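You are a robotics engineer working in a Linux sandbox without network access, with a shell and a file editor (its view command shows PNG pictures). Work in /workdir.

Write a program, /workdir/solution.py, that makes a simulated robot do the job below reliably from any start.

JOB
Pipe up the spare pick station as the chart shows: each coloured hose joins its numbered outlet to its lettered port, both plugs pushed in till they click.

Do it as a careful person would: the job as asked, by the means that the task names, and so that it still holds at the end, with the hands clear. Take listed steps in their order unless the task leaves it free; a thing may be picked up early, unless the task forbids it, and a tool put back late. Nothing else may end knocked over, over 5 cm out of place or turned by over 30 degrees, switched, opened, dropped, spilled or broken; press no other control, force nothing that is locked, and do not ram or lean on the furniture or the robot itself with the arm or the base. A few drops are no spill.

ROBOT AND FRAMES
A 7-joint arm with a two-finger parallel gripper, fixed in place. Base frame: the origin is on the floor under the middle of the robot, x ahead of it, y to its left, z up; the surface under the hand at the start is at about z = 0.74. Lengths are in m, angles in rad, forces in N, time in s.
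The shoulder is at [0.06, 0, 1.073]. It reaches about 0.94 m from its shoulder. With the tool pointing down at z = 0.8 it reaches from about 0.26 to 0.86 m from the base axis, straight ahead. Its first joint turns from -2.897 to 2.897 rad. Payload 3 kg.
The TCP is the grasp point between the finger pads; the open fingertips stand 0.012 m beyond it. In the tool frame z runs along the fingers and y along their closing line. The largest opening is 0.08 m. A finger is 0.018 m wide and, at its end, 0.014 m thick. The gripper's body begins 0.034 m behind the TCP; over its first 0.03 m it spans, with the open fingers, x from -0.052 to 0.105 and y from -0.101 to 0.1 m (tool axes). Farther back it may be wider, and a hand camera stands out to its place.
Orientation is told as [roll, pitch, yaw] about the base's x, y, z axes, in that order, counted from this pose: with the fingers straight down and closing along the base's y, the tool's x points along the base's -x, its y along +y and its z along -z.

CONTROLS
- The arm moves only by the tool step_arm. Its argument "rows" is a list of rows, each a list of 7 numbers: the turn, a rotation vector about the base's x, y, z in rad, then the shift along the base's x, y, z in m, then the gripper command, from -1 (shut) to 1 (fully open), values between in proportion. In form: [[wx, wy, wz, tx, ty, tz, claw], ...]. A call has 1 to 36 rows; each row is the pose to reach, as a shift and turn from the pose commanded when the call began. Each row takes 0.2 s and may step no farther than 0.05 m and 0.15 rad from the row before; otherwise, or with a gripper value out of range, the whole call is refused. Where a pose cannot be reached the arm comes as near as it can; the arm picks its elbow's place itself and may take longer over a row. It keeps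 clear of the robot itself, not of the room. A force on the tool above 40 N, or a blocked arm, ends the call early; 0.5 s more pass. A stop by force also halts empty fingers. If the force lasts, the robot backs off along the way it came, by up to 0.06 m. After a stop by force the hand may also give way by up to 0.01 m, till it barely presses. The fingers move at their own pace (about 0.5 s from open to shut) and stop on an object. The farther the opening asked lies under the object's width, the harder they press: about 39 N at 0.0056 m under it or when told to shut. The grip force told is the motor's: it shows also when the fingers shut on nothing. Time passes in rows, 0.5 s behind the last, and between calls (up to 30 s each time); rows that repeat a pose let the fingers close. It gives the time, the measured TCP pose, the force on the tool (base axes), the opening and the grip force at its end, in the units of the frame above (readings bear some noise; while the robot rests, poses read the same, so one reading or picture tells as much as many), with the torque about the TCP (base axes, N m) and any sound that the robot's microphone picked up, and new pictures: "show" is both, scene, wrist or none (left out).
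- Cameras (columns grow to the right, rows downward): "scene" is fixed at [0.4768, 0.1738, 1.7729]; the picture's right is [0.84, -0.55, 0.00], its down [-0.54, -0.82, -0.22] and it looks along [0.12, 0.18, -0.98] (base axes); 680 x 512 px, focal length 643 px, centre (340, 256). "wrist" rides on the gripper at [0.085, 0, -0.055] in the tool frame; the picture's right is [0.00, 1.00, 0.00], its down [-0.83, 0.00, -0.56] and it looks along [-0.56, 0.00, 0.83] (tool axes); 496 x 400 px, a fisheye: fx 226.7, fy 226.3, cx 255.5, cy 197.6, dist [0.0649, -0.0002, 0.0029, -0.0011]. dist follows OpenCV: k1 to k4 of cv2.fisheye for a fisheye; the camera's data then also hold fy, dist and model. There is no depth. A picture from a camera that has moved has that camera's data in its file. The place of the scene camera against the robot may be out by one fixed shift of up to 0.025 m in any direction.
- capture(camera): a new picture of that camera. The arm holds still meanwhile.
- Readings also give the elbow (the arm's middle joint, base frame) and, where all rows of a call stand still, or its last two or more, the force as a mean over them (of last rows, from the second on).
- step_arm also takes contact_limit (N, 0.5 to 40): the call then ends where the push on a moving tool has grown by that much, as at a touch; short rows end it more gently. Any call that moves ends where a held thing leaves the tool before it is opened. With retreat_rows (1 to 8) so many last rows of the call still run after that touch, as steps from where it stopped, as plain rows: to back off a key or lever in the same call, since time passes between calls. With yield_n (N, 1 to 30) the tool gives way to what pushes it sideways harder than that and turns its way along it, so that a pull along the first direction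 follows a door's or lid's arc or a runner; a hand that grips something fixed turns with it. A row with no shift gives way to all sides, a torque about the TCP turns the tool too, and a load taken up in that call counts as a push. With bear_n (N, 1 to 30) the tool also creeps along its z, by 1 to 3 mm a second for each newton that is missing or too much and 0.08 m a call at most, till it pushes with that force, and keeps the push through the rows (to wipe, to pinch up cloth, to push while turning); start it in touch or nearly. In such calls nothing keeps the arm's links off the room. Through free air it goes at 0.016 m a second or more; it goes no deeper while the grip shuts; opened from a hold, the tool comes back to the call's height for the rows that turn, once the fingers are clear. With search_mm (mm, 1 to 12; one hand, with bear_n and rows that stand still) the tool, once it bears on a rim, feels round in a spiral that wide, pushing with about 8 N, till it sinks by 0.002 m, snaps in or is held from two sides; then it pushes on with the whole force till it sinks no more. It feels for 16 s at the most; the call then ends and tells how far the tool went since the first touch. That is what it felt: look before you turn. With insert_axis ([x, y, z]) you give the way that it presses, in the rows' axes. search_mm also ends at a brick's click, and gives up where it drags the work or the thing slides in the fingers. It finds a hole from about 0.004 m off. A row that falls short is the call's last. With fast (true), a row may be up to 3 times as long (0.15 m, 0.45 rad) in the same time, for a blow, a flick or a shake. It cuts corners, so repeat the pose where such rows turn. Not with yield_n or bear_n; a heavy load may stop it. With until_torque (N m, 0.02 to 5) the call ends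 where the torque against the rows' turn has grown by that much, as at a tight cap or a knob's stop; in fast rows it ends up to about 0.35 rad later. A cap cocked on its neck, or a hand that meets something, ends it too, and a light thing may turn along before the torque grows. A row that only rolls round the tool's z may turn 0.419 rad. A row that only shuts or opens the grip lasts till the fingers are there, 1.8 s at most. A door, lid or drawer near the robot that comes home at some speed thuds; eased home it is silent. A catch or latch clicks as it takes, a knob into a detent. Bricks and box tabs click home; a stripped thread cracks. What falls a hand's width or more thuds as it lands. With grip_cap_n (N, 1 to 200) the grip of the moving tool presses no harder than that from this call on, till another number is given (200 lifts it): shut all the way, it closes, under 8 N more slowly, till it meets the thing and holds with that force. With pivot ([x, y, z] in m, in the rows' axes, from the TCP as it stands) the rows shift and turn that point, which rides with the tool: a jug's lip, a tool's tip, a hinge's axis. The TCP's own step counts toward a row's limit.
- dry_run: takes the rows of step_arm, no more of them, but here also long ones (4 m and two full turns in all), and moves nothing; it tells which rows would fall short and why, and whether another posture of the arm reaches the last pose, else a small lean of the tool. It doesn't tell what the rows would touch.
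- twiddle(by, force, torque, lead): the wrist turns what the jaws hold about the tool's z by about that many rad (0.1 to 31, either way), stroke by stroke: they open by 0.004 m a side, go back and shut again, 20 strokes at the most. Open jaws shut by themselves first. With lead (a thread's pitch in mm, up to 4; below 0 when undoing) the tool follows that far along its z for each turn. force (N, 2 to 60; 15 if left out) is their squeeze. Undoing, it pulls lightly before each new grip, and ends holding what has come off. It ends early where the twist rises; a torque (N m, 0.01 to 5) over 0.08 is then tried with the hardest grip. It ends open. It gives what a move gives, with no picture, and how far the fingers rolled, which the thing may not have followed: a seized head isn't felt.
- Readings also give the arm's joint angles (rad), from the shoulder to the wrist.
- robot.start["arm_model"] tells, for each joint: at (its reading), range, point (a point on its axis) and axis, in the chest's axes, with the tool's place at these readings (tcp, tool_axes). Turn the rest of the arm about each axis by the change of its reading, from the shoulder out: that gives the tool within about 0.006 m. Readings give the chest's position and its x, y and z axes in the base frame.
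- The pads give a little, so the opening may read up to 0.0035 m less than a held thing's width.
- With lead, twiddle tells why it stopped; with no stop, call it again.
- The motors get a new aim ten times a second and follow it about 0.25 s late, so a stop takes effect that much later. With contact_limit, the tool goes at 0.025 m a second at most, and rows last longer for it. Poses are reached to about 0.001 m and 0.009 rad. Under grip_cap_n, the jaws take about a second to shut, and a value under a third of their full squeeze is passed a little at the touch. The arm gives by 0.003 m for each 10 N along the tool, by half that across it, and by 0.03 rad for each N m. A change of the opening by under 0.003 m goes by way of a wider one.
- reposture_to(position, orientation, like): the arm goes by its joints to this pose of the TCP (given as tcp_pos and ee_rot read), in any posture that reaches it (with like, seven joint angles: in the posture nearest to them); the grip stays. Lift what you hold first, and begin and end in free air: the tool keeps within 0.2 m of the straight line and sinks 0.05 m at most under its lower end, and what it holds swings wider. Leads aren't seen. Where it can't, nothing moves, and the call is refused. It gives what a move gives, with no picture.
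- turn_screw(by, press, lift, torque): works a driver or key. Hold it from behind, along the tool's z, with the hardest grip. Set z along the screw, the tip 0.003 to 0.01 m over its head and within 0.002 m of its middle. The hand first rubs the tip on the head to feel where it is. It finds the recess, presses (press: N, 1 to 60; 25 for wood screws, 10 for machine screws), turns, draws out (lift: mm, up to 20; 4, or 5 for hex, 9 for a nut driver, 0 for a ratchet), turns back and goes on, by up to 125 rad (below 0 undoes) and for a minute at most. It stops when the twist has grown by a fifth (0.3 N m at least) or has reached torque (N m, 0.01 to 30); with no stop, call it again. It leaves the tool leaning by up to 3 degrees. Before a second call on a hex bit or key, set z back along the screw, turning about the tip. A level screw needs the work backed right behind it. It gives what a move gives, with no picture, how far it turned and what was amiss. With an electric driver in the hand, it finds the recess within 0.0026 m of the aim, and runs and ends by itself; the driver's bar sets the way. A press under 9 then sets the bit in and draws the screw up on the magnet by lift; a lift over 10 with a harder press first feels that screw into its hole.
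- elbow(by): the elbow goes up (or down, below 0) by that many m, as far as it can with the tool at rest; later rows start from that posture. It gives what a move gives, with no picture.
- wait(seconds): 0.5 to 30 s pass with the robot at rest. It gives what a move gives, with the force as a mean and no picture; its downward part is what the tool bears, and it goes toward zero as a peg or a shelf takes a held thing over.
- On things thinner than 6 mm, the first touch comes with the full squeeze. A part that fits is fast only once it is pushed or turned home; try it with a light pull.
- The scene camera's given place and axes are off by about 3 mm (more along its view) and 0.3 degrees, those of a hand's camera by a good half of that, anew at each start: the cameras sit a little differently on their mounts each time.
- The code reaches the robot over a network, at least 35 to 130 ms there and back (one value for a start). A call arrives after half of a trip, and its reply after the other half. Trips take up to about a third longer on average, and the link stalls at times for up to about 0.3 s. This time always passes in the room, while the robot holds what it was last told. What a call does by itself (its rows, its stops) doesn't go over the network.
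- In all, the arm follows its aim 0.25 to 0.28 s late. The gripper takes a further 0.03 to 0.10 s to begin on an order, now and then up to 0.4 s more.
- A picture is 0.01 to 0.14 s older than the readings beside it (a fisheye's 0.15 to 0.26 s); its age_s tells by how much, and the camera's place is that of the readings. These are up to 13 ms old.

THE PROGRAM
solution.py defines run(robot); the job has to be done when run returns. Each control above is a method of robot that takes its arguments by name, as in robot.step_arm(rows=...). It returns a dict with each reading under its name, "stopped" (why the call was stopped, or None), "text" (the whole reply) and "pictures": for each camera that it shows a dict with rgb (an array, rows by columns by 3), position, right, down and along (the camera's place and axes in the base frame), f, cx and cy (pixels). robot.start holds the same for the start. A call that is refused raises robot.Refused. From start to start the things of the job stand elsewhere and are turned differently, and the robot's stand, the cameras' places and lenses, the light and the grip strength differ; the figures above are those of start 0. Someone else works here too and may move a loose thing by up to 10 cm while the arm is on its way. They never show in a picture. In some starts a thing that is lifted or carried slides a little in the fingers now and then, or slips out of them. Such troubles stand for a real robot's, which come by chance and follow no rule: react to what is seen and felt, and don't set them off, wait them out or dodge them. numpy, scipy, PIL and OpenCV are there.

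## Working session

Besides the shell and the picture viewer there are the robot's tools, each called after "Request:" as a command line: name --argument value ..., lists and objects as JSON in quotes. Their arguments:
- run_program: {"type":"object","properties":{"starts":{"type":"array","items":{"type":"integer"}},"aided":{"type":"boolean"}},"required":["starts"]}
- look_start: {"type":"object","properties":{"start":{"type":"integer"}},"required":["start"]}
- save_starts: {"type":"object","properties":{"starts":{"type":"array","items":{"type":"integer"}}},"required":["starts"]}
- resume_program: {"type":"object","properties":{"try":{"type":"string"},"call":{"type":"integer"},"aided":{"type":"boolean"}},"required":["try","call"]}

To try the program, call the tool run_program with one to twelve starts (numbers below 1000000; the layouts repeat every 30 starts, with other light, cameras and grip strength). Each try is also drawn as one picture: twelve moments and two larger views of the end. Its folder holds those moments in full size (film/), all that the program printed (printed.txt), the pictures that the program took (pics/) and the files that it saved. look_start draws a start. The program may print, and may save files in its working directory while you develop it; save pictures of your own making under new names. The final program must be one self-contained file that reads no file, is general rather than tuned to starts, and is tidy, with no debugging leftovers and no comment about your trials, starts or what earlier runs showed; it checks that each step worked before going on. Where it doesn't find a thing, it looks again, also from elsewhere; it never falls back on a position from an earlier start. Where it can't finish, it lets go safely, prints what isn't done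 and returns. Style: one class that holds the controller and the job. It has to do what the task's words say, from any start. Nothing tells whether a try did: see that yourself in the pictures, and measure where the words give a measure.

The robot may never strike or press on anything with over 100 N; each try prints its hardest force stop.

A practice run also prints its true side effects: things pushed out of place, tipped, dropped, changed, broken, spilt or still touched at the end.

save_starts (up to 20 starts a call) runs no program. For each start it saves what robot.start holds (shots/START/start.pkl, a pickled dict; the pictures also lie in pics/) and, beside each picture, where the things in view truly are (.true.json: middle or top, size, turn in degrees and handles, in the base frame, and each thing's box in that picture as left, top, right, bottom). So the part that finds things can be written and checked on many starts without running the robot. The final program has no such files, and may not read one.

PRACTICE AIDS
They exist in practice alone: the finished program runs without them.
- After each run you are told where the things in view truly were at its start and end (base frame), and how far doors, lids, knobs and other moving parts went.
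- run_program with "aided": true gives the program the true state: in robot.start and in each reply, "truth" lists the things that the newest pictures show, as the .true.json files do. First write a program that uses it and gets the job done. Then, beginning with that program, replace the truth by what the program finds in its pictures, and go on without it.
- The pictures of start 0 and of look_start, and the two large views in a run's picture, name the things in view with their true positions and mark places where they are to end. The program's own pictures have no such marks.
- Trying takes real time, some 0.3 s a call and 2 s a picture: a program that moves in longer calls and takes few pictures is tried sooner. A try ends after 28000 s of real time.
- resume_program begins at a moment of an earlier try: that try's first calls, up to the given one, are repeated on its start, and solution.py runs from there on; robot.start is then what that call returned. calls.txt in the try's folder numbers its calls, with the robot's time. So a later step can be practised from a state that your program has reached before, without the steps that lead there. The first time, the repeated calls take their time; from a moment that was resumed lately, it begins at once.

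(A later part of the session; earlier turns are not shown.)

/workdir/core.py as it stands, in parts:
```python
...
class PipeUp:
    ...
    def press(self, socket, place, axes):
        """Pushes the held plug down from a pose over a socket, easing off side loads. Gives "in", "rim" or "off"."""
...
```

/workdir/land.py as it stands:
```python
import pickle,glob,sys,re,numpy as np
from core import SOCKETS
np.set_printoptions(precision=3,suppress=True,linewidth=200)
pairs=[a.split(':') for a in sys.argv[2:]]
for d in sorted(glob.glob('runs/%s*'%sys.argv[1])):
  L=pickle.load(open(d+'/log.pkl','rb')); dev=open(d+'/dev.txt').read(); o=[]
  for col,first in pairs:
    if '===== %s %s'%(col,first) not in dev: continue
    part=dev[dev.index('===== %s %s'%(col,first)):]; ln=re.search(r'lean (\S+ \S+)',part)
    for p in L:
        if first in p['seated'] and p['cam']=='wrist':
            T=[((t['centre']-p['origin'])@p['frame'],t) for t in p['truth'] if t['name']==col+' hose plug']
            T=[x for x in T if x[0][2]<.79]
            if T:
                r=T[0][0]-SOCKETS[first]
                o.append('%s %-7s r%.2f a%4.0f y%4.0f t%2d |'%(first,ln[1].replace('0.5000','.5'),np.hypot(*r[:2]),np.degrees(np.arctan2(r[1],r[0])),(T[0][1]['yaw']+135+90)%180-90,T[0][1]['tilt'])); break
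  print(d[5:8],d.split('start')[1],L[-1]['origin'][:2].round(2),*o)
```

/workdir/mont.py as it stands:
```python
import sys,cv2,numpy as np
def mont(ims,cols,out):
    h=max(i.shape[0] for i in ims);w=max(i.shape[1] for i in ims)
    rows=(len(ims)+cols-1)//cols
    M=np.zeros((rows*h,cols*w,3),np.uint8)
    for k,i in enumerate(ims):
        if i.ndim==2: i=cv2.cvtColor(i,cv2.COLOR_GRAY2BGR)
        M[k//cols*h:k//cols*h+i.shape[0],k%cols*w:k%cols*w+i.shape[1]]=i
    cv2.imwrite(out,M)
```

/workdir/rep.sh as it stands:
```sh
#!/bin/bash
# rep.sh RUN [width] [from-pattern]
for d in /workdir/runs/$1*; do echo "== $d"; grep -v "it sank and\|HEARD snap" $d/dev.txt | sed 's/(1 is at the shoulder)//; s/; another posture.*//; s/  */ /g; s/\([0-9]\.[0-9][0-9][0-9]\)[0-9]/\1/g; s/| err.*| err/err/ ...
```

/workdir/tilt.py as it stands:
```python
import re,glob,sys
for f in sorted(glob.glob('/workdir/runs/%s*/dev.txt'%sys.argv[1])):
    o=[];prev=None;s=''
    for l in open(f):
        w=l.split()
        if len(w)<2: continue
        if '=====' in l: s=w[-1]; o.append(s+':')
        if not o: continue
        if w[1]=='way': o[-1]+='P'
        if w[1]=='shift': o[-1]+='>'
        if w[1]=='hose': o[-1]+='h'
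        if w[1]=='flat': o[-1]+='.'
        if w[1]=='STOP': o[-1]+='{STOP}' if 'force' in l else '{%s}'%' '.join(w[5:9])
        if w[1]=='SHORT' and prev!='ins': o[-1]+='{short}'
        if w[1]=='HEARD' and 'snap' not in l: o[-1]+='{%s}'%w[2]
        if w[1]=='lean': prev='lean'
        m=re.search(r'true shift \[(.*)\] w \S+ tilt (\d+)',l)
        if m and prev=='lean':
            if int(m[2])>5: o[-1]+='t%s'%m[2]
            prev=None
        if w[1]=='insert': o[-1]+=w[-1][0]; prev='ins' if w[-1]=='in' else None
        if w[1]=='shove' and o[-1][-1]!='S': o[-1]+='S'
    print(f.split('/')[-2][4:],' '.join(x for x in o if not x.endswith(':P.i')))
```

Request:
run_program --starts '[33,38,46,48,49,50,53,54,55,57,58,59]' --aided true

```text
start 33: the program ran to its end; ended at 1443 s after 882 calls; force stops 0; side effects: none; picture: runs/034_start33/film.png
truly, at the start (base frame, m): blue air hose middle [0.372, 0.508, 0.743]; blue hose plug middle [0.479, 0.601, 0.746], turned -47.0 degrees; blue hose plug middle [0.271, 0.409, 0.746], turned -47.0 degrees; red air hose middle [0.744, 0.153, 0.743]; red hose plug middle [0.829, 0.267, 0.746], turned -39.0 degrees; red hose plug middle [0.651, 0.046, 0.746], turned -39.0 degrees; green air hose middle [0.428, 0.66, 0.743]; green hose plug middle [0.543, 0.742, 0.746], turned -53.0 degrees; green hose plug middle [0.319, 0.57, 0.746], turned -53.0 degrees; yellow air hose middle [0.702, 0.197, 0.743]; yellow hose plug middle [0.789, 0.309, 0.746], turned -40.0 degrees; yellow hose plug middle [0.608, 0.092, 0.746], turned -40.0 degrees; black air hose middle [0.421, 0.581, 0.743]; black hose plug middle [0.54, 0.658, 0.746], turned -55.0 degrees; black hose plug middle [0.307, 0.497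, 0.746], turned -55.0 degrees
truly, at the end (base frame, m): blue air hose middle [0.444, 0.383, 0.88]; blue hose plug middle [0.423, 0.345, 0.806], turned -124.0 degrees; blue hose plug middle [0.49, 0.419, 0.808], turned 112.0 degrees; red air hose middle [0.449, 0.386, 0.878]; red hose plug middle [0.384, 0.384, 0.807], turned -158.0 degrees; red hose plug middle [0.518, 0.391, 0.809], turned 113.0 degrees; green air hose middle [0.549, 0.295, 0.815]; green hose plug middle [0.546, 0.363, 0.808], turned -157.0 degrees; green hose plug middle [0.554, 0.214, 0.803], turned 7.0 degrees; yellow air hose middle [0.542, 0.299, 0.816]; yellow hose plug middle [0.575, 0.335, 0.808], turned -44.0 degrees; yellow hose plug middle [0.525, 0.243, 0.803], turned 2.0 degrees; black air hose middle [0.543, 0.328, 0.858]; black hose plug middle [0.476, 0.292, 0.8], turned 68.0 degrees; black hose plug middle [0.603, 0.306, 0.808], turned 113.0 degrees
All five hoses are plugged in at both ends.

start 38: the program ran to its end; ended at 908 s after 602 calls; force stops 0; side effects: none; picture: runs/034_start38/film.png
truly, at the start (base frame, m): blue air hose middle [0.334, 0.316, 0.743]; blue hose plug middle [0.436, 0.415, 0.746], turned -44.0 degrees; blue hose plug middle [0.24, 0.211, 0.746], turned -44.0 degrees; red air hose middle [0.716, -0.065, 0.743]; red hose plug middle [0.796, 0.051, 0.746], turned -37.0 degrees; red hose plug middle [0.627, -0.176, 0.746], turned -37.0 degrees; green air hose middle [0.284, 0.419, 0.743]; green hose plug middle [0.397, 0.504, 0.746], turned -51.0 degrees; green hose plug middle [0.177, 0.326, 0.746], turned -51.0 degrees; yellow air hose middle [0.63, 0.035, 0.743]; yellow hose plug middle [0.721, 0.144, 0.746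], turned -41.0 degrees; yellow hose plug middle [0.533, -0.068, 0.746], turned -41.0 degrees; black air hose middle [0.295, 0.366, 0.743]; black hose plug middle [0.403, 0.458, 0.746], turned -47.0 degrees; black hose plug middle [0.194, 0.267, 0.746], turned -48.0 degrees
truly, at the end (base frame, m): blue air hose middle [0.41, 0.203, 0.879]; blue hose plug middle [0.388, 0.167, 0.806], turned -153.0 degrees; blue hose plug middle [0.455, 0.243, 0.808], turned 113.0 degrees; red air hose middle [0.41, 0.207, 0.877]; red hose plug middle [0.483, 0.214, 0.809], turned -69.0 degrees; red hose plug middle [0.348, 0.208, 0.806], turned 27.0 degrees; green air hose middle [0.486, 0.114, 0.85]; green hose plug middle [0.511, 0.186, 0.809], turned 20.0 degrees; green hose plug middle [0.519, 0.038, 0.802], turned 8.0 degrees; yellow air hose middle [0.521, 0.123, 0.877]; yellow hose plug middle [0.539, 0.158, 0.808], turned -47.0 degrees; yellow hose plug middle [0.49, 0.066, 0.802], turned -8.0 degrees; black air hose middle [0.506, 0.099, 0.848]; black hose plug middle [0.441, 0.116, 0.8], turned 132.0 degrees; black hose plug middle [0.567, 0.129, 0.808], turned 114.0 degrees
All five hoses are plugged in at both ends.

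start 46: the program ran to its end; ended at 1010 s after 626 calls; force stops 0; side effects: none; picture: runs/034_start46/film.png
truly, at the start (base frame, m): blue air hose middle [0.332, 0.375, 0.743]; blue hose plug middle [0.421, 0.486, 0.746], turned -37.0 degrees; blue hose plug middle [0.242, 0.266, 0.746], turned -46.0 degrees; red air hose middle [0.67, -0.03, 0.743]; red hose plug middle [0.732, 0.098, 0.746], turned -28.0 degrees; red hose plug middle [0.6, -0.152, 0.746], turned -28.0 degrees; green air hose middle [0.299, 0.505, 0.743]; green hose plug middle [0.403, 0.6, 0.746], turned -45.0 degrees; green hose plug middle [0.201, 0.402, 0.746], turned -46.0 degrees; yellow air hose middle [0.609, 0.07, 0.743]; yellow hose plug middle [0.694, 0.184, 0.746], turned -39.0 degrees; yellow hose plug middle [0.517, -0.037, 0.746], turned -39.0 degrees; black air hose middle [0.368, 0.433, 0.746]; black hose plug middle [0.5, 0.478, 0.746], turned -74.0 degrees; black hose plug middle [0.255, 0.352, 0.746], turned -49.0 degrees
truly, at the end (base frame, m): blue air hose middle [0.356, 0.263, 0.852]; blue hose plug middle [0.352, 0.204, 0.806], turned -108.0 degrees; blue hose plug middle [0.419, 0.278, 0.809], turned 112.0 degrees; red air hose middle [0.371, 0.276, 0.858]; red hose plug middle [0.448, 0.25, 0.808], turned -68.0 degrees; red hose plug middle [0.313, 0.243, 0.806], turned 71.0 degrees; green air hose middle [0.458, 0.151, 0.859]; green hose plug middle [0.476, 0.221, 0.808], turned 22.0 degrees; green hose plug middle [0.484, 0.072, 0.802], turned 10.0 degrees; yellow air hose middle [0.486, 0.165, 0.864]; yellow hose plug middle [0.504, 0.193, 0.808], turned -67.0 degrees; yellow hose plug middle [0.454, 0.101, 0.802], turned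 -6.0 degrees; black air hose middle [0.463, 0.144, 0.871]; black hose plug middle [0.406, 0.151, 0.8], turned 46.0 degrees; black hose plug middle [0.532, 0.165, 0.809], turned 158.0 degrees
All five hoses are plugged in at both ends.

start 48: the program ran to its end; ended at 769 s after 510 calls; force stops 0; side effects: none; picture: runs/034_start48/film.png
truly, at the start (base frame, m): blue air hose middle [0.274, 0.441, 0.743]; blue hose plug middle [0.381, 0.532, 0.746], turned -48.0 degrees; blue hose plug middle [0.172, 0.342, 0.746], turned -48.0 degrees; red air hose middle [0.684, 0.19, 0.743]; red hose plug middle [0.763, 0.308, 0.746], turned -36.0 degrees; red hose plug middle [0.598, 0.078, 0.746], turned -36.0 degrees; green air hose middle [0.237, 0.605, 0.743]; green hose plug middle [0.343, 0.699, 0.746], turned -46.0 degrees; green hose plug middle [0.138, 0.504, 0.746], turned -46.0 degrees; yellow air hose middle [0.615, 0.145, 0.743]; yellow hose plug middle [0.663, 0.278, 0.746], turned -22.0 degrees; yellow hose plug middle [0.558, 0.016, 0.746], turned -22.0 degrees; black air hose middle [0.242, 0.49, 0.743]; black hose plug middle [0.337, 0.594, 0.746], turned -40.0 degrees; black hose plug middle [0.153, 0.379, 0.746], turned -41.0 degrees
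truly, at the end (base frame, m): blue air hose middle [0.323, 0.364, 0.858]; blue hose plug middle [0.317, 0.31, 0.806], turned -117.0 degrees; blue hose plug middle [0.384, 0.384, 0.808], turned 109.0 degrees; red air hose middle [0.344, 0.37, 0.874]; red hose plug middle [0.278, 0.35, 0.806], turned -147.0 degrees; red hose plug middle [0.412, 0.356, 0.809], turned 112.0 degrees; green air hose middle [0.423, 0.258, 0.864]; green hose plug middle [0.44, 0.327, 0.809], turned 23.0 degrees; green hose plug middle [0.448, 0.179, 0.803], turned 7.0 degrees; yellow air hose middle [0.452, 0.262, 0.877]; yellow hose plug middle [0.469, 0.299, 0.808], turned -23.0 degrees; yellow hose plug middle [0.419, 0.208, 0.802], turned -8.0 degrees; black air hose middle [0.428, 0.241, 0.867]; black hose plug middle [0.37, 0.257, 0.8], turned 129.0 degrees; black hose plug middle [0.497, 0.271, 0.808], turned 113.0 degrees
All five hoses are plugged in at both ends.

start 49: the program ran to its end; ended at 794 s after 490 calls; force stops 0; side effects: none; picture: runs/034_start49/film.png
truly, at the start (base frame, m): blue air hose middle [0.342, 0.422, 0.743]; blue hose plug middle [0.436, 0.527, 0.746], turned -40.0 degrees; blue hose plug middle [0.254, 0.311, 0.746], turned -40.0 degrees; red air hose middle [0.69, -0.021, 0.743]; red hose plug middle [0.776, 0.092, 0.746], turned -40.0 degrees; red hose plug middle [0.596, -0.126, 0.746], turned -40.0 degrees; green air hose middle [0.237, 0.445, 0.743]; green hose plug middle [0.334, 0.548, 0.746], turned -41.0 degrees; green hose plug middle [0.148, 0.335, 0.746], turned -41.0 degrees; yellow air hose middle [0.616, 0.079, 0.743]; yellow hose plug middle [0.685, 0.203, 0.746], turned -31.0 degrees; yellow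 hose plug middle [0.54, -0.04, 0.746], turned -31.0 degrees; black air hose middle [0.275, 0.411, 0.743]; black hose plug middle [0.376, 0.509, 0.746], turned -44.0 degrees; black hose plug middle [0.18, 0.306, 0.746], turned -44.0 degrees
truly, at the end (base frame, m): blue air hose middle [0.376, 0.239, 0.881]; blue hose plug middle [0.352, 0.204, 0.806], turned -130.0 degrees; blue hose plug middle [0.419, 0.278, 0.809], turned 112.0 degrees; red air hose middle [0.379, 0.237, 0.877]; red hose plug middle [0.313, 0.242, 0.806], turned 163.0 degrees; red hose plug middle [0.448, 0.25, 0.808], turned 112.0 degrees; green air hose middle [0.45, 0.148, 0.848]; green hose plug middle [0.476, 0.221, 0.808], turned 23.0 degrees; green hose plug middle [0.483, 0.073, 0.802], turned 8.0 degrees; yellow air hose middle [0.482, 0.162, 0.876]; yellow hose plug middle [0.504, 0.193, 0.808], turned -67.0 degrees; yellow hose plug middle [0.455, 0.101, 0.802], turned -8.0 degrees; black air hose middle [0.469, 0.129, 0.849]; black hose plug middle [0.405, 0.151, 0.8], turned 115.0 degrees; black hose plug middle [0.532, 0.165, 0.808], turned 113.0 degrees
All five hoses are plugged in at both ends.

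start 50: the program ran to its end; ended at 737 s after 440 calls; force stops 0; side effects: none; picture: runs/034_start50/film.png
truly, at the start (base frame, m): blue air hose middle [0.386, 0.371, 0.743]; blue hose plug middle [0.489, 0.468, 0.746], turned -45.0 degrees; blue hose plug middle [0.289, 0.268, 0.746], turned -45.0 degrees; red air hose middle [0.775, -0.02, 0.743]; red hose plug middle [0.855, 0.096, 0.746], turned -37.0 degrees; red hose plug middle [0.686, -0.131, 0.746], turned -37.0 degrees; green air hose middle [0.332, 0.476, 0.743]; green hose plug middle [0.44, 0.568, 0.746], turned -48.0 degrees; green hose plug middle [0.231, 0.377, 0.746], turned -48.0 degrees; yellow air hose middle [0.72, 0.069, 0.743]; yellow hose plug middle [0.827, 0.162, 0.746], turned -51.0 degrees; yellow hose plug middle [0.607, -0.016, 0.746], turned -51.0 degrees; black air hose middle [0.334, 0.394, 0.743]; black hose plug middle [0.427, 0.501, 0.746], turned -39.0 degrees; black hose plug middle [0.248, 0.281, 0.746], turned -39.0 degrees
truly, at the end (base frame, m): blue air hose middle [0.428, 0.26, 0.855]; blue hose plug middle [0.423, 0.204, 0.806], turned -113.0 degrees; blue hose plug middle [0.49, 0.278, 0.808], turned 112.0 degrees; red air hose middle [0.449, 0.263, 0.872]; red hose plug middle [0.518, 0.25, 0.809], turned -69.0 degrees; red hose plug middle [0.385, 0.242, 0.806], turned 56.0 degrees; green air hose middle [0.522, 0.145, 0.836]; green hose plug middle [0.546, 0.221, 0.808], turned 72.0 degrees; green hose plug middle [0.554, 0.073, 0.803], turned 8.0 degrees; yellow air hose middle [0.556, 0.157, 0.878]; yellow hose plug middle [0.575, 0.193, 0.809], turned -23.0 degrees; yellow hose plug middle [0.525, 0.101, 0.803], turned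 -9.0 degrees; black air hose middle [0.543, 0.132, 0.847]; black hose plug middle [0.476, 0.15, 0.8], turned 132.0 degrees; black hose plug middle [0.603, 0.165, 0.809], turned 112.0 degrees
All five hoses are plugged in at both ends.

start 53: the program ran to its end; ended at 793 s after 486 calls; force stops 0; side effects: none; picture: runs/034_start53/film.png
truly, at the start (base frame, m): blue air hose middle [0.315, 0.442, 0.743]; blue hose plug middle [0.418, 0.538, 0.746], turned -45.0 degrees; blue hose plug middle [0.218, 0.338, 0.746], turned -45.0 degrees; red air hose middle [0.702, 0.047, 0.743]; red hose plug middle [0.807, 0.142, 0.746], turned -50.0 degrees; red hose plug middle [0.59, -0.04, 0.746], turned -50.0 degrees; green air hose middle [0.248, 0.519, 0.743]; green hose plug middle [0.357, 0.611, 0.746], turned -48.0 degrees; green hose plug middle [0.147, 0.421, 0.746], turned -48.0 degrees; yellow air hose middle [0.688, 0.155, 0.743]; yellow hose plug middle [0.797, 0.245, 0.746], turned -52.0 degrees; yellow hose plug middle [0.573, 0.072, 0.746], turned -52.0 degrees; black air hose middle [0.333, 0.515, 0.743]; black hose plug middle [0.438, 0.609, 0.746], turned -46.0 degrees; black hose plug middle [0.234, 0.414, 0.746], turned -46.0 degrees; control box middle [0.718, -0.152, 0.765], turned -48.0 degrees
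truly, at the end (base frame, m): blue air hose middle [0.361, 0.338, 0.846]; blue hose plug middle [0.352, 0.274, 0.806], turned -113.0 degrees; blue hose plug middle [0.419, 0.349, 0.809], turned 112.0 degrees; red air hose middle [0.372, 0.348, 0.847]; red hose plug middle [0.313, 0.314, 0.806], turned -132.0 degrees; red hose plug middle [0.448, 0.32, 0.808], turned 112.0 degrees; green air hose middle [0.452, 0.216, 0.835]; green hose plug middle [0.476, 0.292, 0.808], turned 67.0 degrees; green hose plug middle [0.483, 0.144, 0.802], turned 5.0 degrees; yellow air hose middle [0.488, 0.226, 0.878]; yellow hose plug middle [0.504, 0.264, 0.808], turned -27.0 degrees; yellow hose plug middle [0.455, 0.172, 0.802], turned -8.0 degrees; black air hose middle [0.472, 0.201, 0.841]; black hose plug middle [0.405, 0.222, 0.801], turned 132.0 degrees; black hose plug middle [0.533, 0.235, 0.808], turned 113.0 degrees
All five hoses are plugged in at both ends.

start 54: the program ran to its end; ended at 750 s after 453 calls; force stops 0; side effects: none; picture: runs/034_start54/film.png
truly, at the start (base frame, m): blue air hose middle [0.335, 0.483, 0.743]; blue hose plug middle [0.422, 0.595, 0.746], turned -36.0 degrees; blue hose plug middle [0.255, 0.366, 0.746], turned -36.0 degrees; red air hose middle [0.666, 0.011, 0.743]; red hose plug middle [0.774, 0.102, 0.746], turned -52.0 degrees; red hose plug middle [0.551, -0.072, 0.746], turned -52.0 degrees; green air hose middle [0.205, 0.5, 0.743]; green hose plug middle [0.316, 0.589, 0.746], turned -49.0 degrees; green hose plug middle [0.101, 0.404, 0.746], turned -49.0 degrees; yellow air hose middle [0.58, 0.109, 0.743]; yellow hose plug middle [0.676, 0.213, 0.746], turned -44.0 degrees; yellow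 hose plug middle [0.478, 0.011, 0.746], turned -44.0 degrees; black air hose middle [0.299, 0.381, 0.743]; black hose plug middle [0.419, 0.456, 0.746], turned -55.0 degrees; black hose plug middle [0.181, 0.302, 0.746], turned -60.0 degrees; folded teal t-shirt middle [0.008, 0.712, 0.788], turned -45.0 degrees
truly, at the end (base frame, m): blue air hose middle [0.322, 0.299, 0.852]; blue hose plug middle [0.317, 0.239, 0.806], turned -122.0 degrees; blue hose plug middle [0.384, 0.313, 0.808], turned 114.0 degrees; red air hose middle [0.339, 0.313, 0.859]; red hose plug middle [0.278, 0.278, 0.806], turned -107.0 degrees; red hose plug middle [0.412, 0.285, 0.808], turned 110.0 degrees; green air hose middle [0.414, 0.183, 0.846]; green hose plug middle [0.44, 0.257, 0.808], turned 23.0 degrees; green hose plug middle [0.448, 0.108, 0.802], turned 8.0 degrees; yellow air hose middle [0.452, 0.189, 0.878]; yellow hose plug middle [0.469, 0.228, 0.808], turned -21.0 degrees; yellow hose plug middle [0.419, 0.137, 0.802], turned -8.0 degrees; black air hose middle [0.438, 0.163, 0.842]; black hose plug middle [0.37, 0.186, 0.8], turned 68.0 degrees; black hose plug middle [0.497, 0.2, 0.808], turned 113.0 degrees
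All five hoses are plugged in at both ends.

start 55: the program ran to its end; ended at 842 s after 534 calls; force stops 0; side effects: none; picture: runs/034_start55/film.png
truly, at the start (base frame, m): blue air hose middle [0.337, 0.506, 0.743]; blue hose plug middle [0.438, 0.606, 0.746], turned -43.0 degrees; blue hose plug middle [0.244, 0.4, 0.746], turned -43.0 degrees; red air hose middle [0.728, 0.226, 0.743]; red hose plug middle [0.792, 0.353, 0.746], turned -29.0 degrees; red hose plug middle [0.655, 0.105, 0.746], turned -29.0 degrees; green air hose middle [0.264, 0.607, 0.743]; green hose plug middle [0.365, 0.706, 0.746], turned -44.0 degrees; green hose plug middle [0.169, 0.501, 0.746], turned -44.0 degrees; yellow air hose middle [0.693, 0.235, 0.744]; yellow hose plug middle [0.812, 0.312, 0.746], turned -58.0 degrees; yellow hose plug middle [0.57, 0.165, 0.746], turned -58.0 degrees; black air hose middle [0.294, 0.569, 0.743]; black hose plug middle [0.386, 0.677, 0.746], turned -39.0 degrees; black hose plug middle [0.209, 0.456, 0.746], turned -39.0 degrees; folded teal t-shirt middle [0.044, 0.818, 0.788], turned -45.0 degrees
truly, at the end (base frame, m): blue air hose middle [0.36, 0.407, 0.852]; blue hose plug middle [0.352, 0.345, 0.806], turned -152.0 degrees; blue hose plug middle [0.419, 0.419, 0.808], turned 113.0 degrees; red air hose middle [0.374, 0.42, 0.857]; red hose plug middle [0.313, 0.384, 0.806], turned -149.0 degrees; red hose plug middle [0.448, 0.391, 0.809], turned 112.0 degrees; green air hose middle [0.454, 0.292, 0.847]; green hose plug middle [0.477, 0.363, 0.808], turned 21.0 degrees; green hose plug middle [0.483, 0.214, 0.802], turned 8.0 degrees; yellow air hose middle [0.488, 0.3, 0.876]; yellow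 hose plug middle [0.505, 0.334, 0.808], turned -21.0 degrees; yellow hose plug middle [0.455, 0.243, 0.802], turned -8.0 degrees; black air hose middle [0.475, 0.275, 0.846]; black hose plug middle [0.405, 0.293, 0.8], turned 133.0 degrees; black hose plug middle [0.533, 0.306, 0.808], turned 113.0 degrees
All five hoses are plugged in at both ends.

start 57: the program ran to its end; ended at 927 s after 547 calls; force stops 0; side effects: none; picture: runs/034_start57/film.png
truly, at the start (base frame, m): blue air hose middle [0.399, 0.486, 0.743]; blue hose plug middle [0.513, 0.57, 0.746], turned -52.0 degrees; blue hose plug middle [0.291, 0.394, 0.746], turned -52.0 degrees; red air hose middle [0.767, 0.157, 0.743]; red hose plug middle [0.88, 0.242, 0.746], turned -55.0 degrees; red hose plug middle [0.648, 0.08, 0.746], turned -55.0 degrees; green air hose middle [0.306, 0.566, 0.743]; green hose plug middle [0.404, 0.668, 0.746], turned -42.0 degrees; green hose plug middle [0.216, 0.457, 0.746], turned -42.0 degrees; yellow air hose middle [0.672, 0.189, 0.743]; yellow hose plug middle [0.783, 0.277, 0.746], turned -54.0 degrees; yellow hose plug middle [0.555, 0.109, 0.746], turned -54.0 degrees; black air hose middle [0.393, 0.614, 0.743]; black hose plug middle [0.47, 0.733, 0.746], turned -31.0 degrees; black hose plug middle [0.324, 0.49, 0.746], turned -31.0 degrees
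truly, at the end (base frame, m): blue air hose middle [0.433, 0.398, 0.865]; blue hose plug middle [0.423, 0.344, 0.806], turned -120.0 degrees; blue hose plug middle [0.49, 0.419, 0.808], turned 112.0 degrees; red air hose middle [0.45, 0.401, 0.876]; red hose plug middle [0.384, 0.384, 0.806], turned -151.0 degrees; red hose plug middle [0.518, 0.391, 0.808], turned 111.0 degrees; green air hose middle [0.522, 0.293, 0.847]; green hose plug middle [0.546, 0.363, 0.808], turned 23.0 degrees; green hose plug middle [0.554, 0.215, 0.802], turned 8.0 degrees; yellow air hose middle [0.555, 0.304, 0.875]; yellow hose plug middle [0.575, 0.334, 0.808], turned -42.0 degrees; yellow hose plug middle [0.526, 0.243, 0.802], turned -8.0 degrees; black air hose middle [0.546, 0.271, 0.846]; black hose plug middle [0.476, 0.292, 0.8], turned 114.0 degrees; black hose plug middle [0.603, 0.306, 0.808], turned 112.0 degrees
All five hoses are plugged in at both ends.

start 58: the program ran to its end; ended at 829 s after 524 calls; force stops 1, the hardest at 40 N; side effects: none; picture: runs/034_start58/film.png
truly, at the start (base frame, m): blue air hose middle [0.354, 0.483, 0.743]; blue hose plug middle [0.455, 0.582, 0.746], turned -43.0 degrees; blue hose plug middle [0.26, 0.377, 0.746], turned -43.0 degrees; red air hose middle [0.739, 0.131, 0.743]; red hose plug middle [0.853, 0.215, 0.746], turned -56.0 degrees; red hose plug middle [0.619, 0.055, 0.746], turned -56.0 degrees; green air hose middle [0.326, 0.587, 0.743]; green hose plug middle [0.435, 0.678, 0.746], turned -48.0 degrees; green hose plug middle [0.223, 0.49, 0.746], turned -49.0 degrees; yellow air hose middle [0.666, 0.183, 0.743]; yellow hose plug middle [0.758, 0.291, 0.746], turned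 -42.0 degrees; yellow hose plug middle [0.568, 0.081, 0.746], turned -42.0 degrees; black air hose middle [0.377, 0.573, 0.743]; black hose plug middle [0.479, 0.671, 0.746], turned -44.0 degrees; black hose plug middle [0.282, 0.468, 0.746], turned -44.0 degrees
truly, at the end (base frame, m): blue air hose middle [0.412, 0.347, 0.881]; blue hose plug middle [0.388, 0.311, 0.806], turned -118.0 degrees; blue hose plug middle [0.454, 0.384, 0.808], turned 112.0 degrees; red air hose middle [0.396, 0.352, 0.823]; red hose plug middle [0.348, 0.35, 0.806], turned -108.0 degrees; red hose plug middle [0.483, 0.356, 0.808], turned 113.0 degrees; green air hose middle [0.486, 0.257, 0.851]; green hose plug middle [0.511, 0.327, 0.808], turned 22.0 degrees; green hose plug middle [0.518, 0.179, 0.802], turned 6.0 degrees; yellow air hose middle [0.522, 0.263, 0.877]; yellow hose plug middle [0.54, 0.299, 0.809], turned -26.0 degrees; yellow hose plug middle [0.49, 0.207, 0.802], turned -8.0 degrees; black air hose middle [0.5, 0.252, 0.873]; black hose plug middle [0.441, 0.257, 0.8], turned 170.0 degrees; black hose plug middle [0.568, 0.271, 0.808], turned 113.0 degrees
All five hoses are plugged in at both ends.

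start 59: the program ran to its end; ended at 965 s after 586 calls; force stops 0; side effects: none; picture: runs/034_start59/film.png
truly, at the start (base frame, m): blue air hose middle [0.381, 0.48, 0.743]; blue hose plug middle [0.483, 0.578, 0.746], turned -44.0 degrees; blue hose plug middle [0.285, 0.376, 0.746], turned -44.0 degrees; red air hose middle [0.701, 0.181, 0.744]; red hose plug middle [0.742, 0.316, 0.746], turned -18.0 degrees; red hose plug middle [0.647, 0.05, 0.746], turned -21.0 degrees; green air hose middle [0.314, 0.582, 0.743]; green hose plug middle [0.42, 0.676, 0.746], turned -46.0 degrees; green hose plug middle [0.215, 0.481, 0.746], turned -46.0 degrees; yellow air hose middle [0.686, 0.205, 0.743]; yellow hose plug middle [0.793, 0.298, 0.746], turned -51.0 degrees; yellow hose plug middle [0.573, 0.12, 0.746], turned -51.0 degrees; black air hose middle [0.414, 0.574, 0.743]; black hose plug middle [0.526, 0.66, 0.746], turned -50.0 degrees; black hose plug middle [0.308, 0.48, 0.746], turned -50.0 degrees
truly, at the end (base frame, m): blue air hose middle [0.432, 0.408, 0.846]; blue hose plug middle [0.423, 0.345, 0.806], turned -126.0 degrees; blue hose plug middle [0.49, 0.419, 0.808], turned 112.0 degrees; red air hose middle [0.448, 0.42, 0.852]; red hose plug middle [0.384, 0.384, 0.806], turned -108.0 degrees; red hose plug middle [0.518, 0.391, 0.808], turned 113.0 degrees; green air hose middle [0.521, 0.289, 0.836]; green hose plug middle [0.546, 0.363, 0.809], turned 23.0 degrees; green hose plug middle [0.554, 0.214, 0.803], turned 8.0 degrees; yellow air hose middle [0.554, 0.306, 0.876]; yellow hose plug middle [0.574, 0.335, 0.809], turned -47.0 degrees; yellow hose plug middle [0.526, 0.243, 0.803], turned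 -7.0 degrees; black air hose middle [0.545, 0.275, 0.845]; black hose plug middle [0.476, 0.293, 0.801], turned 123.0 degrees; black hose plug middle [0.603, 0.306, 0.808], turned 112.0 degrees
All five hoses are plugged in at both ends.
```

```bash
cd /workdir && python3 tilt.py 034; grep -H "leant\|REFUSED\|Trace" runs/034*/dev.txt | cut -c10-150; python3 land.py 034 yellow:D green:E black:5
```

```text
start33 1:>P.i A:P.t10rriS B:>>P.i D:>P.i 3:>P.t179o{pop}i 3:>>>>>P.t179rrrro{short}{short}P.t179ro{pop}i 3:P.t6rri 4:P..i C:>>P.P.i
start38 1:>P.i A:P.t8rrroP..t7rri B:P.ri D:>P.i E:>P.t7rri 3:PP.i 5:P.t6i C:>P..i
start46 1:>P.i A:P{pop}i A:{pop}i D:>P.i E:P.t6i 4:P..i 5:>P.t7i C:>P.P.i
start48 1:>P.i 2:>P.i A:P..t7rrrrrri B:P..i 3:P.rri
start49 A:P.t13rrrriS>h>P.i B:>P.i D:>P.i E:P..i
start50 1:>P.i E:>P.i C:>P.P..P.i
start53 1:>P.i B:P.t6i C:{pop}i C:P...t6i
start54 A:P.t6rri D:>P.i E:>P.i 5:>P.i C:>P.P.i
start55 1:>P.i 3:h>P.i C:h{pop}i C:P.rri
start57 1:>P.i D:>P.i 3:h{pop}t7i 3:>P.t6i C:>P.i
start58 1:>P.i A:P.t9i B:P..rrrriS 3:P>P>{STOP}P>P.i
start59 1:>P.i 2:P.rri A:>P..iS D:>P.i 3:>P.i 4:P..t6rri C:{pop}i C:>P.P.i
start46/dev.txt: 958.1    KEY ((the forearm leant on something, up to 13 N ))
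start46/dev.txt: 959.2    KEY ((the forearm leant on something, up to 12 N ))
034 33 [0.51 0.33] D 295 1   r0.20 a  27 y   8 t74 | E 300 1   r0.10 a  -4 y -60 t90 | 5 45 0    r0.11 a  71 y -71 t74 |
034 38 [0.48 0.15] D 285 1   r0.20 a  26 y   7 t74 | E 300 1   r0.16 a  19 y -21 t90 | 5 45 0    r0.18 a -40 y  -7 t83 |
034 46 [0.44 0.19] D 285 1   r0.21 a  25 y  11 t75 | E 300 1   r0.13 a  21 y -60 t81 | 5 45 1    r0.18 a -42 y -14 t88 |
034 48 [0.41 0.29] D 285 1   r0.19 a  25 y -13 t90 | E 300 1   r0.12 a  41 y -89 t73 | 5 45 1    r0.17 a -59 y -11 t52 |
034 49 [0.44 0.19] D 285 1   r0.20 a  22 y  -1 t75 | E 300 1   r0.15 a   8 y -30 t90 | 5 45 1    r0.20 a -45 y -14 t81 |
034 50 [0.51 0.19] D 285 1   r0.19 a  26 y -10 t89 | E 300 1   r0.12 a -39 y -58 t74 | 5 45 0    r0.16 a -29 y  13 t87 |
034 53 [0.44 0.26] D 285 1   r0.20 a  25 y  -6 t90 | E 300 1   r0.12 a -39 y -69 t76 | 5 45 1    r0.17 a -56 y  -3 t62 |
034 54 [0.4  0.22] D 285 1   r0.20 a  23 y  -8 t86 | E 300 1   r0.16 a  10 y -23 t90 | 5 45 1    r0.18 a -38 y  -3 t88 |
034 55 [0.44 0.33] D 285 1   r0.19 a  24 y -15 t89 | E 300 1   r0.14 a  27 y -37 t86 | 5 45 1    r0.19 a -73 y -39 t50 |
034 57 [0.51 0.33] D 285 1   r0.20 a  23 y -10 t88 | E 300 1   r0.16 a  26 y -43 t83 | 5 45 0    r0.13 a  39 y  77 t87 |
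034 58 [0.48 0.29] D 285 1   r0.20 a  23 y   6 t73 | E 300 1   r0.16 a  22 y -11 t90 | 5 45 0    r0.20 a -91 y -57 t45 |
034 59 [0.51 0.33] D 285 1   r0.20 a  28 y   8 t74 | E 300 1   r0.11 a -11 y -50 t89 | 5 45 0    r0.11 a  26 y -77 t78 |
```

```bash
cd /workdir && cat > seg.sh <<'E'
#!/bin/bash
# seg.sh RUN "colour socket" [lines] [width]
./rep.sh $1 ${4:-140} "===== $2" | grep -v "^ *[0-9.]* \(pull\|lean\|insert\|elbow\|unplug\|ways ([0-9]\)\|plugs.*()$\|press.*snap$\|^==" | sed 's/^ *\([0-9]*\)\.[0-9]* /\1 /; s/true shift//; s/measure [a-z]* /m /' | awk '$2=="dry"{n++;next} {if(n)printf "(dry x%d) ",n; n=0; print}' | head -${3:-30}
E
chmod +x seg.sh; ./seg.sh 034_start33 "green 3" 16; echo; ./seg.sh 034_start46 "red A" 26; echo;  ./seg.sh 034_start58 "green 3" 26
```

```text
535 ===== green 3
538 plugs green .240 .030 (([ .214 -.056] [ .509 -.861]))
546 m err [ 1.2 .2 -.5] yaw .7 z .745 pitch -4.7 lk .97
546 ways ()
546 shift [ .313 -.104] [ .966 -.259] 90.000 (False 0) 0 3 .009 .221
562 plugs green .240 .030 (([ .285 -.094] [ .817 -.577]))
570 m err [ .8 .7 -2.3] yaw 1.3 z .743 pitch -1.3 lk .97
570 m err [ 3.7 -.7 -2. ] yaw 1.0 z .743 pitch .9 lk .97
570 way 44.000 .000 .010 .132
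586 flat True -.000 [-2.55 1.34 5.83]
587 gauge green -.000 .677  [-3.7 -.4 1.1] w .010 tilt 90
602 gauge green -.000 .528  [-3.3 -.1 .5] w .010 tilt 179
610 press 3/0.3[ 0 -1 4] 6/3.4[ 2 -3 4] 8/3.9[ 2 -3 7] 11/4.0[ 1 -4 14] 14/5.0[ 2 -2 19] 18/15.9[3 1 1]
687 gauge green .000 .594  [-.2 .9 1.7] w .010 tilt 3
693 HEARD pop
706 gauge green .000 .583  [-.3 .6 1.1] w .010 tilt 4

208 ===== red A
218 plugs red -.240 .030 (([-.229 .004] [-1. .002]))
223 m err [ 1.2 .1 -.9] yaw -28.8 z .754 pitch -33.4 lk .96
223 way 51.000 .000 .046 .130
232 plugs red -.240 .030 (([-.235 -.003] [-.974 .225]))
237 m err [ 1. 1.3 -1.3] yaw -31.6 z .748 pitch -9.6 lk .60
237 m err [ 3.3 -1.4 -.5] yaw -29.7 z .748 pitch 3.0 lk .60
266 plugs red -.200 -.080 (([-.235 -.001] [-.987 .164]))
270 m err [ 1.4 1.5 -.8] yaw -30.8 z .748 pitch -7.0 lk .60
270 m err [ 2.7 -1.7 .1] yaw -29.1 z .749 pitch 1.0 lk .60
276 plugs red -.060 -.100 (([-.236 -.001] [-.991 .131]))
283 m err [ 1.1 1.2 -.4] yaw -32.1 z .748 pitch -8.5 lk .60
283 m err [ 3.5 -1.3 .4] yaw -31.1 z .749 pitch 6.7 lk .60
320 gauge red -.001 .540  [-1.6 -.5 -.1] w .010 tilt 3
324 HEARD pop
337 gauge red -.000 .495  [-.1 -.2 -1. ] w .010 tilt 1
351 ===== red A
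384 plugs red -.100 .130 (([-.244 .005] [-.895 .446]))
389 m err [-.3 .7 -6.9] yaw -20.5 z .742 pitch 9.9 lk .62
389 m err [ 4.8 -.7 -7.5] yaw -20.4 z .742 pitch -3.9 lk .59
392 plugs red -.200 -.080 (([-.246 .001] [-.993 .118]))
397 m err [ .5 .2 -5.1] yaw -20.0 z .744 pitch 4.8 lk .58
397 m err [ 4.1 -.2 -4.9] yaw -20.0 z .745 pitch .5 lk .55
401 plugs red -.060 -.100 (([-.024 .109] [.94 .34]))
414 m err [ 37.9 38.2 -61.6] yaw -46.6 z .746 pitch -.4 lk .00
414 m err [-33. -38.6 -61.6] yaw -46.8 z .746 pitch .5 lk .00

469 ===== green 3
473 plugs green .240 .030 (([.26 .011] [ .981 -.195]))
478 m err [ 1.5 -.5 -1.1] yaw -.0 z .744 pitch 2.6 lk .96
478 way 44.000 -14.729 .005 .016
492 plugs green .240 .030 (([.261 .012] [ .979 -.204]))
499 m err [ 1.6 .2 -. ] yaw .3 z .745 pitch 4.2 lk .96
499 ways ()
499 shift [ .313 -.104] [ .966 -.259] 90.000 (False 0) .007 3 .047 .155
509 plugs green .240 .030 (([.261 .012] [ .98 -.198]))
514 m err [ 1.4 .1 -.5] yaw .1 z .745 pitch 2.3 lk .96
514 way 44.000 .000 .010 .019
522 plugs green .240 .030 (([.261 .012] [ .983 -.182]))
528 m err [ 1.3 .4 -.6] yaw .4 z .745 pitch 3.2 lk .96
528 ways ()
528 shift [ .318 -.076] [ .993 -.122] 90.000 (True 0) .007 3 .047 .155
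540 STOP stopped in row 5: the force on the tool passed its limit at 40 N (the readings are from after the stop); the c
540 KEY ((stops so far 1, the hardest at 40 N) (stopped in row 5 the force on the tool passed its limit at 40 N (the readings))
553 plugs green .240 .030 (([.261 .011] [ .981 -.194]))
558 m err [ 1.3 .3 -.7] yaw .5 z .745 pitch 2.1 lk .96
558 way 44.000 14.729 .005 .053
572 plugs green .240 .030 (([.261 .011] [ .981 -.195]))
577 m err [ 1.5 .4 -.1] yaw .5 z .745 pitch 4.5 lk .96
577 ways ()
577 shift [ .32 -.046] [1. .017] 90.000 (False -.250) 0 3 .047 .467
593 plugs green .240 .030 (([ .275 -.04 ] [ .905 -.425]))
598 m err [ 1.2 -.6 -.5] yaw .3 z .745 pitch -.6 lk .96
```

```bash
cd /workdir && cat idx.py show.py | head -40; python3 idx.py 034_start33 wrist 535 605;  python3 idx.py 034_start46 wrist 208 285; python3 idx.py 034_start58 wrist 469 545
```

```text
import pickle,sys,glob
L=pickle.load(open(glob.glob('/workdir/runs/%s*'%sys.argv[1])[0]+'/log.pkl','rb'))
print(' '.join('%d:%s'%(k,p['tag'].replace(' ','')) for k,p in enumerate([p for p in L if p['cam']==sys.argv[2]]) if float(sys.argv[3])<p['t']<float(sys.argv[4])))
import sys,pickle,cv2,glob
from mont import mont
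# show.py run cam cols crop(x0,y0,x1,y1) scale [idx...]
run=glob.glob('runs/%s*'%sys.argv[1])[0]
L=[p for p in pickle.load(open(run+'/log.pkl','rb')) if p['cam']==sys.argv[2]]
cols=int(sys.argv[3]); x0,y0,x1,y1=map(int,sys.argv[4].split(',')); sc=float(sys.argv[5])
idx=[int(x) for x in sys.argv[6:]] or range(len(L))
ims=[]
for k in idx:
    i=cv2.resize(cv2.cvtColor(L[k]['rgb'].astype('uint8'),cv2.COLOR_RGB2BGR)[y0:y1,x0:x1],None,fx=sc,fy=sc,interpolation=cv2.INTER_CUBIC)
    cv2.putText(i,'%d %s'%(k,L[k].get('tag','')),(4,16),0,0.55,(0,255,255),1); ims.append(i)
mont(ims,cols,'v/%s.png'%('a' if sys.argv[2]=='scene' else 'b')); print(len(L))
51:overlook538 52:close_views545 53:close_views546 54:overlook562 55:close_views568 56:close_views570 57:gauge587 58:gauge602
21:overlook218 22:close_views221 23:close_views223 24:overlook232 25:close_views235 26:close_views237 27:overlook248 28:overlook261 29:overlook266 30:close_views269 31:close_views271 32:overlook276 33:close_views282 34:close_views283
43:overlook473 44:close_views476 45:close_views478 46:overlook493 47:close_views496 48:close_views499 49:overlook510 50:close_views513 51:close_views514 52:overlook523 53:close_views526 54:close_views529
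```

```bash
cd /workdir && python3 show.py 034_start33 wrist 3 90,60,420,330 1.2 51 52 53 54 55 56; cp v/b.png v/c.png; python3 show.py 034_start46 wrist 3 90,60,420,330 1.2 21 22 23 24 25 26; cp v/b.png v/d.png; python3 show.py 034_start58 wrist 3 90,60,420,330 1.2 43 44 45
```

```text
134
113
86
```

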